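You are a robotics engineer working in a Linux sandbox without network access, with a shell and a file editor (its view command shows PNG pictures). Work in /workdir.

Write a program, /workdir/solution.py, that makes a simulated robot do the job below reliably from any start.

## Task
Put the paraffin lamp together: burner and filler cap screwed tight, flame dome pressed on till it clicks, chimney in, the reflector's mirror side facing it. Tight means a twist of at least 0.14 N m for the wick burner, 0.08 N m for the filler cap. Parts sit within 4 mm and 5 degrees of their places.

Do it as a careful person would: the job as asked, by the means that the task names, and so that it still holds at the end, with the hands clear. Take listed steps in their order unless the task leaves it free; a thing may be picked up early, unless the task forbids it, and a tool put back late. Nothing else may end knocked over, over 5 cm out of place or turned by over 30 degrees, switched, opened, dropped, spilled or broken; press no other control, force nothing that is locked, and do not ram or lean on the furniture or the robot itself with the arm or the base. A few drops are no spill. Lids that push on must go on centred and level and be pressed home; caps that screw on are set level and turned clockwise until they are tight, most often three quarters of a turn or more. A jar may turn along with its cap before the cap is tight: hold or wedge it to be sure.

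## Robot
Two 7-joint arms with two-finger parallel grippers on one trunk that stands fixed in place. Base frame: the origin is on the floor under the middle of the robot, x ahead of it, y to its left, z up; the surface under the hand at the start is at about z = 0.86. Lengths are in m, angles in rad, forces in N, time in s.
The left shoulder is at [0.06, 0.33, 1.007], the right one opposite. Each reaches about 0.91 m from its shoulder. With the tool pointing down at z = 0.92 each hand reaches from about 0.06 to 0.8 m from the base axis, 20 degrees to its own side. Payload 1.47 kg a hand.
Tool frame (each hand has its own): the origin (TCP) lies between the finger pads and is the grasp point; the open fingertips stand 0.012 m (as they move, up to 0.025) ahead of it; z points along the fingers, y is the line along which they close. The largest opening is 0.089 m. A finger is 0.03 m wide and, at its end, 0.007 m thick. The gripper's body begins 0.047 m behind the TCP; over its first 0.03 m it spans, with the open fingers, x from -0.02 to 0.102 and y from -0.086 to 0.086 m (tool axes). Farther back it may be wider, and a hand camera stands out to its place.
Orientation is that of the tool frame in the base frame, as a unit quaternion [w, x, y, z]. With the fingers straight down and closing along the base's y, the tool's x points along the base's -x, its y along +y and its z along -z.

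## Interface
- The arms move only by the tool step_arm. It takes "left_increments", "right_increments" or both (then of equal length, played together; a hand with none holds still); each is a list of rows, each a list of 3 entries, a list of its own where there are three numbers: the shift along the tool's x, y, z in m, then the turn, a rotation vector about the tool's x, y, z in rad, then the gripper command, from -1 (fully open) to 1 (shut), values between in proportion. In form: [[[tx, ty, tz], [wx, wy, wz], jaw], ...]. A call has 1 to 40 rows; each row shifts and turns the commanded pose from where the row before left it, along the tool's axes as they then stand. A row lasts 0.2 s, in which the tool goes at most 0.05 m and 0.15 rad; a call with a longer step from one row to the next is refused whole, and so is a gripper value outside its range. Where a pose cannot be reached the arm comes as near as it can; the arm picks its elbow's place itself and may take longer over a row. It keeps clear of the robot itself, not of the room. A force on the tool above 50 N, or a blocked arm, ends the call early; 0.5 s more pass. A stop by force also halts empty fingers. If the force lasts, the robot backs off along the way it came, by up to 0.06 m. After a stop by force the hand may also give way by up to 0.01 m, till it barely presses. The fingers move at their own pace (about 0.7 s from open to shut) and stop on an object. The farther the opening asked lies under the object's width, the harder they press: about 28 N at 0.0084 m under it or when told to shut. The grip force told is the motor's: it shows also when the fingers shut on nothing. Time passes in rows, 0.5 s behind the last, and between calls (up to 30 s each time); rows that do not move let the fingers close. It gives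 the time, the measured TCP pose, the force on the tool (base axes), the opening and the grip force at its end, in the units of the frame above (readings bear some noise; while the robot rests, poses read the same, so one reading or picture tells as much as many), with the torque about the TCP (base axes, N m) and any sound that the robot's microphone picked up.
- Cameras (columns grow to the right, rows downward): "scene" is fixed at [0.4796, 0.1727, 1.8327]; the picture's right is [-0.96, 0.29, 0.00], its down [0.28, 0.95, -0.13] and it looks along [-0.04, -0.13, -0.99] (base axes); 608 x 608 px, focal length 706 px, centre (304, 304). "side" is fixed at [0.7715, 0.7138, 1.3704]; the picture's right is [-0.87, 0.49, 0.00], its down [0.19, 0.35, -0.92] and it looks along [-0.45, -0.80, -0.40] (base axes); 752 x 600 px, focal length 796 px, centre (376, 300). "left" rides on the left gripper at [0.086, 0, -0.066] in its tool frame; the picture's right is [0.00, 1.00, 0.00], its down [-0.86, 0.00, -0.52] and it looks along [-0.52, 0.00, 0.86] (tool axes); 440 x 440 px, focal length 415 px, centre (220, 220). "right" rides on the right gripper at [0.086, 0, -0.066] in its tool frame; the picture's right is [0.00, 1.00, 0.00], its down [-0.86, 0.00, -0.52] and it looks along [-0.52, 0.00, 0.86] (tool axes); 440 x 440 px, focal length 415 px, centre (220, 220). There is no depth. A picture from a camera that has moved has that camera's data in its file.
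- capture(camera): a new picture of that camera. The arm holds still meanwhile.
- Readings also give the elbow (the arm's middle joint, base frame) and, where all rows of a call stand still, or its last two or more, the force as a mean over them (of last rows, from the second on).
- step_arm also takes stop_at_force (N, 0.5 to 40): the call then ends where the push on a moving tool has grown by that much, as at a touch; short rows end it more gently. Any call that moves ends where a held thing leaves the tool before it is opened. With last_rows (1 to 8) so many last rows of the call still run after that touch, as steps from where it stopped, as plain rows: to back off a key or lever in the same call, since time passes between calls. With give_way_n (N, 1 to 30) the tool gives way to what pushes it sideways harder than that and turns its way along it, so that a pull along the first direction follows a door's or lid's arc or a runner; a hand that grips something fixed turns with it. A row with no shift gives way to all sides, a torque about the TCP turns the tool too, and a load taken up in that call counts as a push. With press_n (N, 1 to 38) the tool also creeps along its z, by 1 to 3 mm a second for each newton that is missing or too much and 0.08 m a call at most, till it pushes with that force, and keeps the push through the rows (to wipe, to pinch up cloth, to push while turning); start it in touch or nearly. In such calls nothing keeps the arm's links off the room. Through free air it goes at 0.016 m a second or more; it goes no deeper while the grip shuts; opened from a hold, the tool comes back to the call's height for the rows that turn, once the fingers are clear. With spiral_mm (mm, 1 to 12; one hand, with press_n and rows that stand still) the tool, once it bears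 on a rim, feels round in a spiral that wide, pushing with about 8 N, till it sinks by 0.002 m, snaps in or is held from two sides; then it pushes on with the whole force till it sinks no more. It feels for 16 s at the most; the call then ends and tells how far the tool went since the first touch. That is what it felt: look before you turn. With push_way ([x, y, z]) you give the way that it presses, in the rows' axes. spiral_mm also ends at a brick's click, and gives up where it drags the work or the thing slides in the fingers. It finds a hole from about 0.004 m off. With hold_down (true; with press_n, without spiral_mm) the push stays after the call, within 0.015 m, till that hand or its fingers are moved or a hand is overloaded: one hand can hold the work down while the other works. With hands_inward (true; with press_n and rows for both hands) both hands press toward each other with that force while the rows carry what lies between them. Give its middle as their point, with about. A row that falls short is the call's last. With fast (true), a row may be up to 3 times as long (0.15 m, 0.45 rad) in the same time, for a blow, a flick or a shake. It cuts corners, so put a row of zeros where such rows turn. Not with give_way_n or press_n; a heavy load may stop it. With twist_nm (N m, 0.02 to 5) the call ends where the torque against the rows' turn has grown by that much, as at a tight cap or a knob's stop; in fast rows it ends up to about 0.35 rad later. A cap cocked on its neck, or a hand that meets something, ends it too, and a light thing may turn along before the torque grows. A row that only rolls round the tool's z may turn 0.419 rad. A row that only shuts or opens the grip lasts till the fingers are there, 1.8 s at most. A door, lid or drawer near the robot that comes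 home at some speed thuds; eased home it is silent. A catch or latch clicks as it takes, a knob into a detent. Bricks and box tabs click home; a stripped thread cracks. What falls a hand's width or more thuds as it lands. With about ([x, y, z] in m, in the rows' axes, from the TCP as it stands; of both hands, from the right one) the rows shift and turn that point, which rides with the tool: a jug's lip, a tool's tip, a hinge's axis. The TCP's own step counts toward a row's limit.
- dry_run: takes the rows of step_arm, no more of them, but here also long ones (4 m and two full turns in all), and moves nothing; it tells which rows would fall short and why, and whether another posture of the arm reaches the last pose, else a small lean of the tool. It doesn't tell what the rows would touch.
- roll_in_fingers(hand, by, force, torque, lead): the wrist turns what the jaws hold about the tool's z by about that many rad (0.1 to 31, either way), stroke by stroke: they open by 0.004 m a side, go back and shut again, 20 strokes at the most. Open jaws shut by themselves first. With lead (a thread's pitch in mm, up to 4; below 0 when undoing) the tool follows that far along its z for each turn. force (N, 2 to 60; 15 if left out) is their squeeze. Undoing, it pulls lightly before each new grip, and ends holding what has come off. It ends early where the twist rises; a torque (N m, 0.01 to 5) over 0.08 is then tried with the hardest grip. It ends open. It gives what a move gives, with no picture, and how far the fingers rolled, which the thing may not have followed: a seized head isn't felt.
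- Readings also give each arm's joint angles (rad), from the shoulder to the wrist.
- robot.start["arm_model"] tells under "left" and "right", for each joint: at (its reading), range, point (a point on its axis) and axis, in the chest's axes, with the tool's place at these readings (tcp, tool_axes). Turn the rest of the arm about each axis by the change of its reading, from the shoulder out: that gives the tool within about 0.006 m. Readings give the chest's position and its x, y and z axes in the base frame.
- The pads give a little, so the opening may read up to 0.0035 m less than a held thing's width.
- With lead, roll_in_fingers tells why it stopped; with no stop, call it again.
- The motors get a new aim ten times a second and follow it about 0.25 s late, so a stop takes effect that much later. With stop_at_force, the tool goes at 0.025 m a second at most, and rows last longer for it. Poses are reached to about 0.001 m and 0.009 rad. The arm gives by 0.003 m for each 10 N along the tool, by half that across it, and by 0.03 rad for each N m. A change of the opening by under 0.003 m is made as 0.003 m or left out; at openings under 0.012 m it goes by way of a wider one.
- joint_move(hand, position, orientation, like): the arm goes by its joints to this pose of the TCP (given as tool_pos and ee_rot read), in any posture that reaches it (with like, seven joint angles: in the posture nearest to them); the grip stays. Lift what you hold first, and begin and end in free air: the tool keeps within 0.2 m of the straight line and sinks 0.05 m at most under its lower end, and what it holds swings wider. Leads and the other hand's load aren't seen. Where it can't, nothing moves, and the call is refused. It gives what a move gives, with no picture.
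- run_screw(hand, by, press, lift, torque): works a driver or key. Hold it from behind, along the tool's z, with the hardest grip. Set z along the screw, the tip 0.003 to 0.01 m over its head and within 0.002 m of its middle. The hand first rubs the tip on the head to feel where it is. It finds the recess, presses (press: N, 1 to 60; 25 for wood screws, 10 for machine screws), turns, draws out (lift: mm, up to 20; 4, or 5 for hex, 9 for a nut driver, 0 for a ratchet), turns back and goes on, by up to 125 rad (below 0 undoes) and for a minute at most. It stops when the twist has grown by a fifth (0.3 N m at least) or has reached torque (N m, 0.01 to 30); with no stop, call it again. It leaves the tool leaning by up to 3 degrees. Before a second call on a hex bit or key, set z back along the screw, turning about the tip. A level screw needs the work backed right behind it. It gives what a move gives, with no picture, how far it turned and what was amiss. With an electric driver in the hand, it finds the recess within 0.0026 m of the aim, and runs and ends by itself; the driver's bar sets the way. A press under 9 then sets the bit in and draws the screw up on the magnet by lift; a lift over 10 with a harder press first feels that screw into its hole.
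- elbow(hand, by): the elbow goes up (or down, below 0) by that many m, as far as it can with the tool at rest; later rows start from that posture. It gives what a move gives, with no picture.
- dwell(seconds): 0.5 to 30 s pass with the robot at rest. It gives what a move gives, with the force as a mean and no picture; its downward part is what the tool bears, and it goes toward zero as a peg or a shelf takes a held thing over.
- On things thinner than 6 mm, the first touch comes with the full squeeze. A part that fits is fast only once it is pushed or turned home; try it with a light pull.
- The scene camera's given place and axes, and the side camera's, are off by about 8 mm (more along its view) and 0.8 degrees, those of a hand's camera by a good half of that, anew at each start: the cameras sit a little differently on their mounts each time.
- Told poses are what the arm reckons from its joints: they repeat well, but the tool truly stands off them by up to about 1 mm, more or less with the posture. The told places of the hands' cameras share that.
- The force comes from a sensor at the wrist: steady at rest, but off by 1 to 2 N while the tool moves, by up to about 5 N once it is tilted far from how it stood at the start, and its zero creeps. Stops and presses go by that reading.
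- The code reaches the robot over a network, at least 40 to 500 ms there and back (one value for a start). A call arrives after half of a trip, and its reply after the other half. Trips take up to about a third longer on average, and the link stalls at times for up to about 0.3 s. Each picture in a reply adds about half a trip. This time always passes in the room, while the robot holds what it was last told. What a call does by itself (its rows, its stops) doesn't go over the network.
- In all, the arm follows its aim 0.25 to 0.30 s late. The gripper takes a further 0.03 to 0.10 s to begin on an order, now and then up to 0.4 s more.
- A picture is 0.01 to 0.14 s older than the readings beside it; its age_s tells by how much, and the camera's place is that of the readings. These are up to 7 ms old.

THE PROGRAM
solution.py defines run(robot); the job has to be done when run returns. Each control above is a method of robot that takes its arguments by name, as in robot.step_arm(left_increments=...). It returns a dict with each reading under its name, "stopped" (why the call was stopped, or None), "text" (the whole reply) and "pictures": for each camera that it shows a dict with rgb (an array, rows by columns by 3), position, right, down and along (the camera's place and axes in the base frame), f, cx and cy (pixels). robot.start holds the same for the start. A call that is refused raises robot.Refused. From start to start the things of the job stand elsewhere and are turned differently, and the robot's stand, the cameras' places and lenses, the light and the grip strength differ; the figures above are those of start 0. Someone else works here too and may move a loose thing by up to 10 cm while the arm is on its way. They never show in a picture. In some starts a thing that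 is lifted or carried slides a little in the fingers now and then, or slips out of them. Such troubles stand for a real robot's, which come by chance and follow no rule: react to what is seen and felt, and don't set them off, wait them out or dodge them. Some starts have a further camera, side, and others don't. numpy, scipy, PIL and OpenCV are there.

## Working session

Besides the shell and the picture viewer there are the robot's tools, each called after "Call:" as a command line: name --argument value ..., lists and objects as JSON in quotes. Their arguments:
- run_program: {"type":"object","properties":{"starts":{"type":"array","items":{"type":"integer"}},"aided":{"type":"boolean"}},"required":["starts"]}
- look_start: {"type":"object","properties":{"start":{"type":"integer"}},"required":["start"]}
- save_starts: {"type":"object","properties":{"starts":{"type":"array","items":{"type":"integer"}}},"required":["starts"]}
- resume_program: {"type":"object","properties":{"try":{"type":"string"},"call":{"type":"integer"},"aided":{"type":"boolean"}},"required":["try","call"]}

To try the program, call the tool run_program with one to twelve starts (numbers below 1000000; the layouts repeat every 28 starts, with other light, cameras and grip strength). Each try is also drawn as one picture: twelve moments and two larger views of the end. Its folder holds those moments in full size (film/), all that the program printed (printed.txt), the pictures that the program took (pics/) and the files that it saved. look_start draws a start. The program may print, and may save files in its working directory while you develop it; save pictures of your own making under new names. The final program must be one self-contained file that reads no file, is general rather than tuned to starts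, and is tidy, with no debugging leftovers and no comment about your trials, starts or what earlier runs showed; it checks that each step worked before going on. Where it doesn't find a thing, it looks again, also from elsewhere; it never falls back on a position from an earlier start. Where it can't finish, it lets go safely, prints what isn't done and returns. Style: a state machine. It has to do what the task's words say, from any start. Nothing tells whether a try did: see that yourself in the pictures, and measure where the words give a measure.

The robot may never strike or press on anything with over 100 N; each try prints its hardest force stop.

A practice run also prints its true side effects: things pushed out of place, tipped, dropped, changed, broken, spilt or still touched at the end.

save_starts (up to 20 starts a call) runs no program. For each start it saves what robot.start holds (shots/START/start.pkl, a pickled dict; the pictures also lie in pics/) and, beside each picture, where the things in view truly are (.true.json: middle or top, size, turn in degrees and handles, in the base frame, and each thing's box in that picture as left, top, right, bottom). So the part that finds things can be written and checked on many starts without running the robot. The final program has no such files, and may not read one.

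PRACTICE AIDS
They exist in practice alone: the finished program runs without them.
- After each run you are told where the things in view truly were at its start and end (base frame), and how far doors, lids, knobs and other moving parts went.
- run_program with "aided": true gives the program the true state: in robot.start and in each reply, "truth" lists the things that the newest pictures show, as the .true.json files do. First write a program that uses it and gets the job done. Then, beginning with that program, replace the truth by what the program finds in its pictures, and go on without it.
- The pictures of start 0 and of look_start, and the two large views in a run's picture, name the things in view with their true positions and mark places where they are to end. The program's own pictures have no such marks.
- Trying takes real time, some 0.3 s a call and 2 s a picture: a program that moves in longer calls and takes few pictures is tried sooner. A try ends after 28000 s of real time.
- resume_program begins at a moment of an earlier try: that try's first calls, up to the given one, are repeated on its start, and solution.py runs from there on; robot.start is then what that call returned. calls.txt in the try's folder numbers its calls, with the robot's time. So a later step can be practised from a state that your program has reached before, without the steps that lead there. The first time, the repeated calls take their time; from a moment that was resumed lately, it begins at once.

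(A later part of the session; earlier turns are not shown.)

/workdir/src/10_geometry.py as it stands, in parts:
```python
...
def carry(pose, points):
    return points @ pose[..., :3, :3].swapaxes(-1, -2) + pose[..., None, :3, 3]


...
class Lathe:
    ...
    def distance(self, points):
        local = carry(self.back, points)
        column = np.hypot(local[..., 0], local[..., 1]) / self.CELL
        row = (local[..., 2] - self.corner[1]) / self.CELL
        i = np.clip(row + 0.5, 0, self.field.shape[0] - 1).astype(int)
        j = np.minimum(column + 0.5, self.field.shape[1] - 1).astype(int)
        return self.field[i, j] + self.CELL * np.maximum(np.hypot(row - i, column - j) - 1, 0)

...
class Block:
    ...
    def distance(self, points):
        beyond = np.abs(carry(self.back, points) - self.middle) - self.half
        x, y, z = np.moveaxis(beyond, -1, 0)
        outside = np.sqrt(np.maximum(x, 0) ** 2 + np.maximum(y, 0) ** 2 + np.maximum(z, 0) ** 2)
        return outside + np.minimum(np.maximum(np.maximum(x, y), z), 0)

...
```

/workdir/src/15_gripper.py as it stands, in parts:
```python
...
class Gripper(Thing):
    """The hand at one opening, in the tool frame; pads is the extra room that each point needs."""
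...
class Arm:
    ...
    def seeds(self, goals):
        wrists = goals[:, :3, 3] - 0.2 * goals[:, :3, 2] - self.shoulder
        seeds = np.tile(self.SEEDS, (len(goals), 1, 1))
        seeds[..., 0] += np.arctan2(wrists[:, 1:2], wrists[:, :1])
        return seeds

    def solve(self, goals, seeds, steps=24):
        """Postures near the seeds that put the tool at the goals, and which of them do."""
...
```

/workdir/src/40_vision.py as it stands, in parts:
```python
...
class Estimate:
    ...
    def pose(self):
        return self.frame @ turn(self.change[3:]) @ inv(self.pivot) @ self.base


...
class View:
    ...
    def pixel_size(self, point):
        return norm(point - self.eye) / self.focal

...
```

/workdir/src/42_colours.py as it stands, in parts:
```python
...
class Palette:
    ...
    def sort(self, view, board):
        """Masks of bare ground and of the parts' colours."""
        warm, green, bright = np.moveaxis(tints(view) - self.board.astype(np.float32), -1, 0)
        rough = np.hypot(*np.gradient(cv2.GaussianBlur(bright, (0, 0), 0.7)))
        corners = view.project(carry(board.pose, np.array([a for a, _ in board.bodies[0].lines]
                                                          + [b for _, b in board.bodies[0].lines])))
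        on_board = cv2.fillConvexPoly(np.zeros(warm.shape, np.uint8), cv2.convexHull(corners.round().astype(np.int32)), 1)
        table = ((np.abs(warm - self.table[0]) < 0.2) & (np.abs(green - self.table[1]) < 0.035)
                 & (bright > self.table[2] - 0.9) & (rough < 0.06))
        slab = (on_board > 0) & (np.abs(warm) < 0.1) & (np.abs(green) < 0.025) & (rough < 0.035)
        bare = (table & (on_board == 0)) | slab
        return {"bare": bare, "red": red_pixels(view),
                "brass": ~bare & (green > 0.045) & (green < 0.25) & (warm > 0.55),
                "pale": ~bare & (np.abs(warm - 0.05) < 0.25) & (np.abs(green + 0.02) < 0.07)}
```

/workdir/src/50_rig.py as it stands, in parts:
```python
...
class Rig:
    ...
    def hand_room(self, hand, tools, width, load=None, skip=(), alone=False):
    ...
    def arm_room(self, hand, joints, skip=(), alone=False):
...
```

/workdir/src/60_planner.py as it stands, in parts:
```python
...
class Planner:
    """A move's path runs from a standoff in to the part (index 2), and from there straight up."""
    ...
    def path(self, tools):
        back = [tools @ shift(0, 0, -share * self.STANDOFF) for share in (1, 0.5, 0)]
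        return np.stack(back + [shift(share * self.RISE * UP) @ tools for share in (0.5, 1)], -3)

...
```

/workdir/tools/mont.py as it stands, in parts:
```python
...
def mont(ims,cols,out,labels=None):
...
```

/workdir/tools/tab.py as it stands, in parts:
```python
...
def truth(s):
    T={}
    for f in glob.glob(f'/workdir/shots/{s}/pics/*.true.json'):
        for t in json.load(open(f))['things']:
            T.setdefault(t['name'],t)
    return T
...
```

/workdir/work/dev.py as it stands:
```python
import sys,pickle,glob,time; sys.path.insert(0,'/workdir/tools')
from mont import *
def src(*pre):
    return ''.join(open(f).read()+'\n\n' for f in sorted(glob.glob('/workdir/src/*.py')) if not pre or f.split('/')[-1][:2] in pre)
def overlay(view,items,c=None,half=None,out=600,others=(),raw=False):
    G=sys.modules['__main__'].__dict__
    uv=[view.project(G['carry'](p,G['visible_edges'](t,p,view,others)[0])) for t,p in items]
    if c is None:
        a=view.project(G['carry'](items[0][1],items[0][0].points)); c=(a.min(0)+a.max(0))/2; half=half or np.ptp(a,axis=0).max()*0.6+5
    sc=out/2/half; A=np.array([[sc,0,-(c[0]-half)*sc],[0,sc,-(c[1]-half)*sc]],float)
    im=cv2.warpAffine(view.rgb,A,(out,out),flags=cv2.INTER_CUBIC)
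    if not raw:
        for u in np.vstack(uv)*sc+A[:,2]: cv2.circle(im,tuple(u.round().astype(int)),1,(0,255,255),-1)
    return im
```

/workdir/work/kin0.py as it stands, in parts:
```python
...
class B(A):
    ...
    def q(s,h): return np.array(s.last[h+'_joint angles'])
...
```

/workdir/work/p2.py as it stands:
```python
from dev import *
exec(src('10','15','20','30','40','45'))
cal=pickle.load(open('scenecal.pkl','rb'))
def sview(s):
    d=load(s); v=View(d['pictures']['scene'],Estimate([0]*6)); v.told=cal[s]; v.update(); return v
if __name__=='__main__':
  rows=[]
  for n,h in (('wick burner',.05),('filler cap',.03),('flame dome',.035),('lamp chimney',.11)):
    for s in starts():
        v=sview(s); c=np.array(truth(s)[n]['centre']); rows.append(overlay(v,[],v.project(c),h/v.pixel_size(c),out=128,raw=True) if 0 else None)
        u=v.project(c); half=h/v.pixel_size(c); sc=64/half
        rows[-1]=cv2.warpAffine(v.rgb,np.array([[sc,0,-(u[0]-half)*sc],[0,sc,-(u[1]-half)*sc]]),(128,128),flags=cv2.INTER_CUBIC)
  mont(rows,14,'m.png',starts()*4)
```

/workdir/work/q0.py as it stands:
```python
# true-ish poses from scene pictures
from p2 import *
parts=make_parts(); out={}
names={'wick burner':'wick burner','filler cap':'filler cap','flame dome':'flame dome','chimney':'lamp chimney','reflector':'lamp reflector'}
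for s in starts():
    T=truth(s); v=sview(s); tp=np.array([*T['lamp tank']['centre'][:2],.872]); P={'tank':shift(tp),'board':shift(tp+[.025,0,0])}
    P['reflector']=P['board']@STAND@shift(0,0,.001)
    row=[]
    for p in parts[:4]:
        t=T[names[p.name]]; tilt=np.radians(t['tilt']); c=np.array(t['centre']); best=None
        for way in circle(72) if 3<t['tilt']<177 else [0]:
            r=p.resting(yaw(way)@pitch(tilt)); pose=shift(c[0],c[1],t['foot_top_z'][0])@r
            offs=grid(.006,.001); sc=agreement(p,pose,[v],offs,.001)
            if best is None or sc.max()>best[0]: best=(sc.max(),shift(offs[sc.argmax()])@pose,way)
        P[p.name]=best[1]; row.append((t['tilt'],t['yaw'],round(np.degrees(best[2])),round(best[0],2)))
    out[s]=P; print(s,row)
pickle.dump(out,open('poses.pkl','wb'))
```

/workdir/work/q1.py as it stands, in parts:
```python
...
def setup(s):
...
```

```bash
cd /workdir/work; cat > t.py <<'E'
from q1 import *
for s,k in ((22,3),(27,1),(31,2),(13,1)):
    b,rig,v,m=setup(s); p=b.parts[k]
    spins=np.array([yaw(x) for x in p.spins]); T=np.vstack([p.pose@spins@g.pose for g in p.grasps]); W=np.repeat([g.width for g in p.grasps],24)
    pts=lambda i:carry(T[i],Gripper.at(W[i]).points)
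    tab=np.array([(pts(i)[:,2]-Gripper.at(W[i]).pads).min()-TABLE for i in range(len(T))])
    cl=np.array([b.clutter.distance(pts(i)).min() for i in range(len(T))])
    print(s,p.name,p.pose[:3,3],carry(p.pose,p.points)[:,2].min(),(tab>.0015).sum(),((tab>.0015)&(cl>.0015)).sum(),tab.max())
    print([t for n,t in truth(s).items() if p.name in n])
E
python t.py
```

```text
22 chimney [0.511      0.23898564 0.8725464 ] 0.837 0 0 -0.005985360513580784
[{'name': 'lamp chimney', 'centre': [0.513, 0.318, 0.887], 'size': [0.059, 0.059, 0.165], 'yaw': -4.0, 'tilt': 96, 'foot_top_z': [0.837, 0.937], 'box': [453, 475, 646, 600]}]
27 filler cap [0.686 0.112 0.872] 0.872 600 506 0.019264219021037254
[{'name': 'filler cap', 'centre': [0.685, 0.112, 0.881], 'size': [0.027, 0.027, 0.018], 'yaw': 66.0, 'tilt': 0, 'foot_top_z': [0.872, 0.89], 'box': [507, 379, 527, 399]}]
31 flame dome [ 0.63939528 -0.24277212  0.8735    ] 0.857 0 0 0.0014999999999999458
[{'name': 'flame dome', 'centre': [0.642, -0.227, 0.877], 'size': [0.033, 0.033, 0.03], 'yaw': 167.0, 'tilt': 90, 'foot_top_z': [0.857, 0.897], 'box': [293, 380, 319, 409]}]
13 filler cap [0.684 0.214 0.872] 0.872 600 360 0.019264219021037254
[{'name': 'filler cap', 'centre': [0.685, 0.213, 0.881], 'size': [0.027, 0.027, 0.018], 'yaw': 158.0, 'tilt': 0, 'foot_top_z': [0.872, 0.89], 'box': [283, 421, 303, 441]}]
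```

```bash
cd /workdir/work; sed -i "s/r=p.resting(yaw(way)@pitch(tilt)); pose=shift(c\[0\],c\[1\],t\['foot_top_z'\]\[0\])@r/r=p.resting(yaw(way)@pitch(tilt)); pose=shift(c[0],c[1],.872 if c[2]-p.centre(r)[2]>.868 else .86)@r/" q0.py; export OMP_NUM_THREADS=1; python q0.py >/dev/null; cat > t.py <<'E'
from q1 import *
for s,k in ((27,1),(13,1)):
    b,rig,v,m=setup(s); p=b.parts[k]; print(b.tank.pose[:3,3],[(q.name,q.pose[:3,3].round(3)) for q in b.parts])
    spins=np.array([yaw(x) for x in p.spins]); T=np.vstack([p.pose@spins@g.pose for g in p.grasps]); w=p.grasps[0].width
    pl=Planner(rig,b)
    for h in HANDS:
        c=rig.hand_room(h,T,w,skip=[p],alone=True)>.0015; P=pl.path(T[c]); sp=np.min([rig.hand_room(h,P[:,k],w+PICK_GAP,skip=[p],alone=True) for k in range(5)],0)>.0015
        a=rig.arms[h]; G=np.repeat(P[sp,0],4,0); q,ok=a.solve(G,a.seeds(P[sp,0]).reshape(-1,7))
        print(h,c.sum(),sp.sum(),ok.sum(),(rig.arm_room(h,q,[p],True)[ok]>.005).sum())
    im=v.rgb.copy(); im[~m['bare']]//=3; mont([v.rgb,im],2,'m%d.png'%s)
E
python t.py; python - <<'E'
import cv2,numpy as np
cv2.imwrite('/workdir/work/m.png',np.vstack([cv2.imread('/workdir/work/m27.png'),cv2.imread('/workdir/work/m13.png')]))
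E
```

```text
[ 0.547 -0.025  0.872] [('wick burner', array([ 0.532, -0.212,  0.872])), ('filler cap', array([0.686, 0.112, 0.872])), ('flame dome', array([ 0.692, -0.225,  0.872])), ('chimney', array([0.528, 0.108, 0.872])), ('reflector', array([0.653, 0.13 , 0.873]))]
left 25 13 0 0
right 25 13 0 0
[0.547 0.025 0.872] [('wick burner', array([ 0.463, -0.12 ,  0.872])), ('filler cap', array([0.684, 0.214, 0.872])), ('flame dome', array([ 0.657, -0.258,  0.89 ])), ('chimney', array([0.609, 0.294, 0.896])), ('reflector', array([0.653, 0.18 , 0.873]))]
left 4 1 0 0
right 4 1 0 0
```

View /workdir/work/m.png

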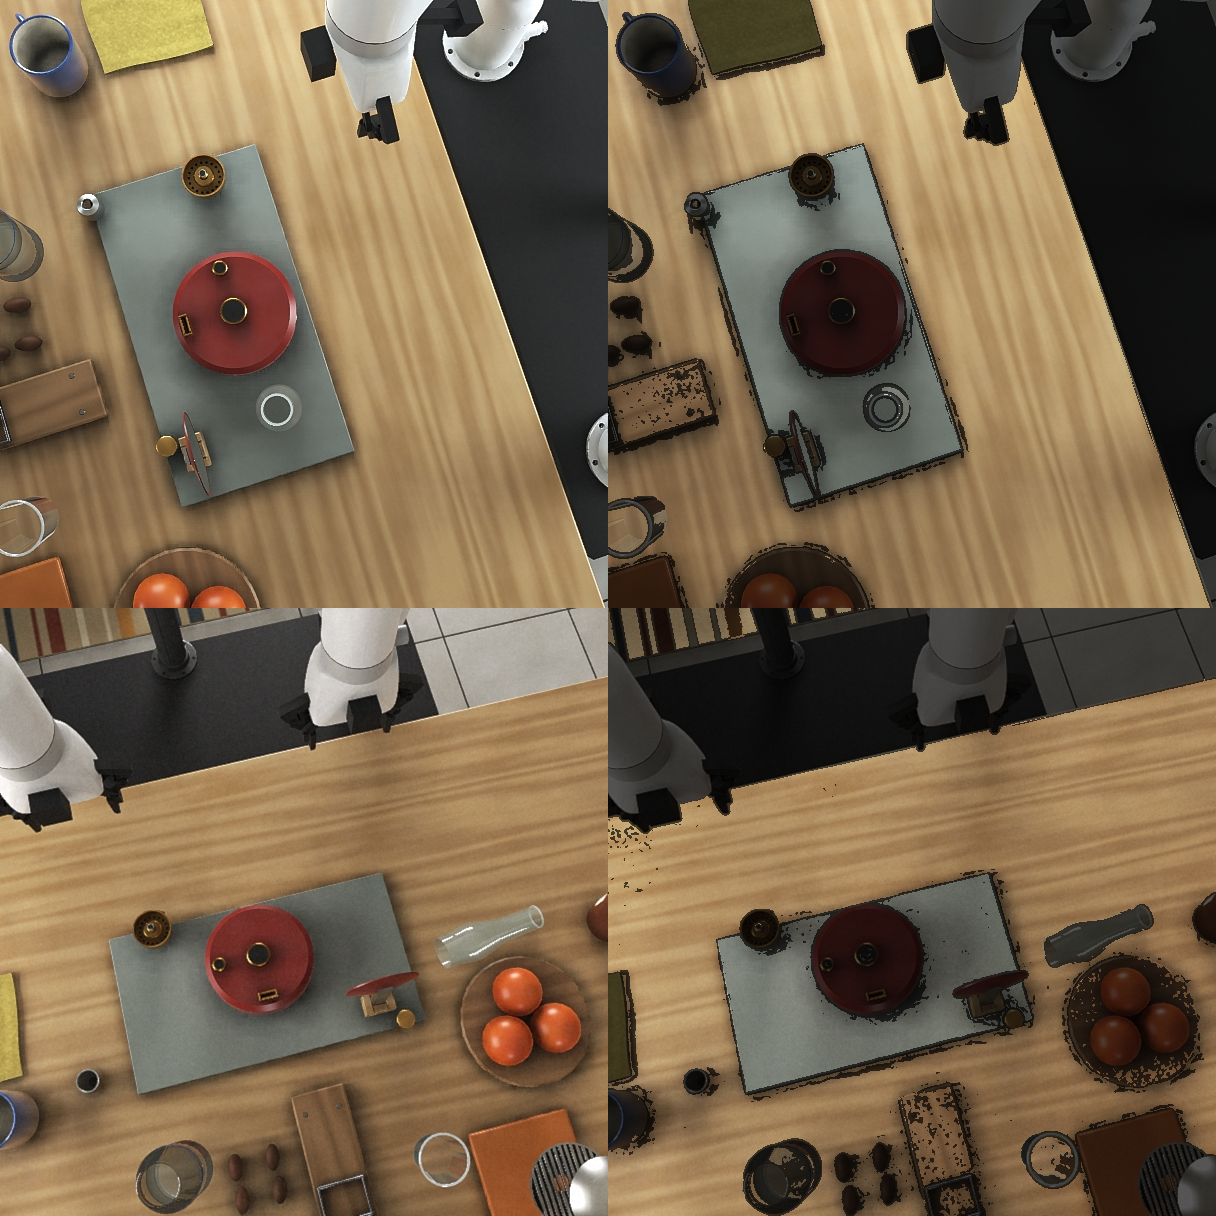

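```bash
cd /workdir && python - <<'E'
def sub(f,a,b):
    s=open(f).read(); assert s.count(a)==1,(f,a,s.count(a)); open(f,'w').write(s.replace(a,b))
sub('src/42_colours.py','''        return {"bare": bare, "red"''','''        patches, _ = ndimage.label(ndimage.binary_opening(bare, iterations=2))
        wide = np.bincount(patches.ravel()) * view.pixel_size(board.pose[:3, 3]) ** 2 > 0.07 ** 2
        return {"bare": (patches > 0) & wide[patches], "red"''')
E
cd work; export OMP_NUM_THREADS=1; (python q1.py "[2,5,7,9,12,13,14]" > a.txt 2>&1 &) ;  timeout 550 python q1.py "[15,18,21,22,24,26,31]" > b.txt 2>&1; sleep 25; cat a.txt b.txt | grep -v "cost [0-1]\."
```

```text
2 edge -0.362
    filler cap trust 1 left cost 2.3 (0.6 0.6 1.2) tilt 30 30 w 0.027  1.6 s
    flame dome trust 1 right cost 3.1 (0.3 1.4 1.4) tilt 20 45 w 0.033  2.6 s
5 edge -0.362
    filler cap trust 1 left cost 2.7 (1.3 0.6 0.9) tilt 3 30 w 0.027  1.4 s
    flame dome trust 1 left cost 2.8 (0.6 0.7 1.5) tilt 15 15 w 0.033  3.6 s
7 edge -0.337
    filler cap trust 1 left cost 2.1 (0.6 0.5 0.9) tilt 0 0 w 0.027  2.2 s
    flame dome trust 1 right cost 6.3 (0.8 1.2 0.7) tilt 60 30 w 0.033 [ 0.39 -0.11  0.88] 5.9 s
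    flame dome trust 1 left cost 3.3 (0.7 1.1 1.5) tilt 0 90 w 0.033  1.9 s
9 edge -0.327
    filler cap trust 1 right cost 7.0 (1.0 1.6 1.4) tilt 30 60 w 0.027 [0.33 0.01 0.87] 3.7 s
    filler cap trust 1 right cost 3.9 (1.2 1.2 1.4) tilt 30 60 w 0.027  1.1 s
    flame dome trust 1 right cost 2.5 (0.3 0.7 1.5) tilt 15 15 w 0.033  2.5 s
12 edge -0.362
    filler cap trust 1 right cost 2.2 (0.5 0.6 1.1) tilt 15 15 w 0.027  2.2 s
    flame dome trust 1 right cost 3.0 (0.3 1.3 1.4) tilt 8 30 w 0.033  2.6 s
13 edge -0.362
    filler cap trust 0.25 left cost 3.8 (1.4 0.9 1.4) tilt 30 30 w 0.027  1.7 s
    flame dome trust 1 left cost 6.3 (0.9 1.3 0.7) tilt 60 30 w 0.033 [0.36 0.12 0.88] 5.4 s
    flame dome trust 1 right cost 3.3 (0.8 1.1 1.5) tilt 0 90 w 0.033  2.0 s
    chimney trust 1 left cost 2.5 (1.7 0.2 0.5) tilt 26 75 w 0.038  3.7 s
14 edge -0.362
    filler cap trust 1 right cost 2.3 (0.5 0.4 1.4) tilt 15 15 w 0.027  1.4 s
    flame dome trust 1 left cost 3.2 (1.0 0.7 1.5) tilt 15 15 w 0.033  2.4 s
    reflector trust 1 right cost 2.1 (1.3 0.4 0.5) tilt 61 61 w 0.004  0.2 s
15 edge -0.302
    filler cap trust 1 right cost 2.5 (0.6 0.7 1.2) tilt 30 30 w 0.027  1.7 s
    flame dome trust 1 right cost 2.4 (0.2 0.7 1.5) tilt 15 15 w 0.033  3.6 s
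18 edge -0.362
    filler cap trust 1 right cost 2.2 (0.4 0.4 1.4) tilt 18 15 w 0.027  1.3 s
    flame dome trust 1 left cost 2.5 (0.2 0.7 1.5) tilt 12 15 w 0.033  3.5 s
    chimney NO PLAN 0.5
21 edge -0.342
    filler cap trust 1 right cost 2.1 (0.7 0.5 0.9) tilt 0 0 w 0.027  1.4 s
    flame dome trust 1 right cost 6.3 (0.8 1.5 0.8) tilt 30 60 w 0.033 [0.4  0.12 0.88] 4.4 s
    flame dome trust 1 right cost 3.3 (0.7 1.0 1.5) tilt 0 90 w 0.033  2.0 s
    chimney trust 0.5 left cost 2.3 (1.6 0.2 0.5) tilt 26 75 w 0.038  4.0 s
22 edge -0.362
    filler cap trust 1 right cost 2.2 (0.7 0.5 0.9) tilt 0 0 w 0.027  1.5 s
    flame dome trust 1 right cost 2.4 (0.2 0.7 1.5) tilt 15 15 w 0.033  3.3 s
24 edge -0.302
    filler cap trust 1 right cost 2.0 (0.6 0.5 0.9) tilt 0 0 w 0.027  1.9 s
    flame dome trust 1 right cost 2.4 (0.2 0.7 1.5) tilt 0 0 w 0.033  3.9 s
26 edge -0.362
    filler cap trust 1 right cost 2.3 (0.7 0.7 0.8) tilt 16 45 w 0.027  1.2 s
    flame dome trust 1 right cost 2.4 (0.2 0.7 1.5) tilt 15 15 w 0.033  3.4 s
31 edge -0.362
    filler cap trust 1 right cost 2.6 (0.9 0.6 1.1) tilt 15 15 w 0.027  1.5 s
    flame dome trust 0.1 right cost 3.3 (0.8 1.0 1.5) tilt 0 90 w 0.033  2.4 s
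    chimney NO PLAN 0.4
```

```bash
cd /workdir; wc -l src/*; git add src >/dev/null; git commit -qm "pieces" ; cat src/42_colours.py | tail -20; cat runs/010_start6/calls.txt | head -12
```

```text
  224 src/10_geometry.py
  117 src/15_gripper.py
  146 src/20_shapes.py
   90 src/30_bench.py
  158 src/40_vision.py
   43 src/42_colours.py
   36 src/45_search.py
  239 src/50_rig.py
   65 src/60_planner.py
 1118 total
                seen[height].append(colours[clear & (places[:, 2] == height)])
        self.board = np.median(np.vstack(seen[BOARD_TOP]), axis=0)
        self.table = np.median(np.vstack(seen[TABLE]), axis=0) - self.board

    def sort(self, view, board):
        """Masks of bare ground and of the parts' colours."""
        warm, green, bright = np.moveaxis(tints(view) - self.board.astype(np.float32), -1, 0)
        rough = np.hypot(*np.gradient(cv2.GaussianBlur(bright, (0, 0), 0.7)))
        corners = view.project(carry(board.pose, np.array([a for a, _ in board.bodies[0].lines]
                                                          + [b for _, b in board.bodies[0].lines])))
        on_board = cv2.fillConvexPoly(np.zeros(warm.shape, np.uint8), cv2.convexHull(corners.round().astype(np.int32)), 1)
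        table = ((np.abs(warm - self.table[0]) < 0.2) & (np.abs(green - self.table[1]) < 0.035)
                 & (bright > self.table[2] - 0.9) & (rough < 0.06))
        slab = (on_board > 0) & (np.abs(warm) < 0.1) & (np.abs(green) < 0.025) & (rough < 0.035)
        bare = (table & (on_board == 0)) | slab
        patches, _ = ndimage.label(ndimage.binary_opening(bare, iterations=2))
        wide = np.bincount(patches.ravel()) * view.pixel_size(board.pose[:3, 3]) ** 2 > 0.07 ** 2
        return {"bare": (patches > 0) & wide[patches], "red": red_pixels(view),
                "brass": ~bare & (green > 0.045) & (green < 0.25) & (warm > 0.55),
                "pale": ~bare & (np.abs(warm - 0.05) < 0.25) & (np.abs(green + 0.02) < 0.07)}
1 2.2 s joint_move
2 2.5 s capture
3 4.5 s joint_move
4 5.7 s step_arm
5 5.9 s capture
6 7.6 s step_arm
7 9.5 s step_arm
8 11.1 s step_arm
9 11.3 s capture
10 13.7 s step_arm
11 15.1 s step_arm
12 17.1 s step_armbash: git: command not found
bash: git: command not found
```

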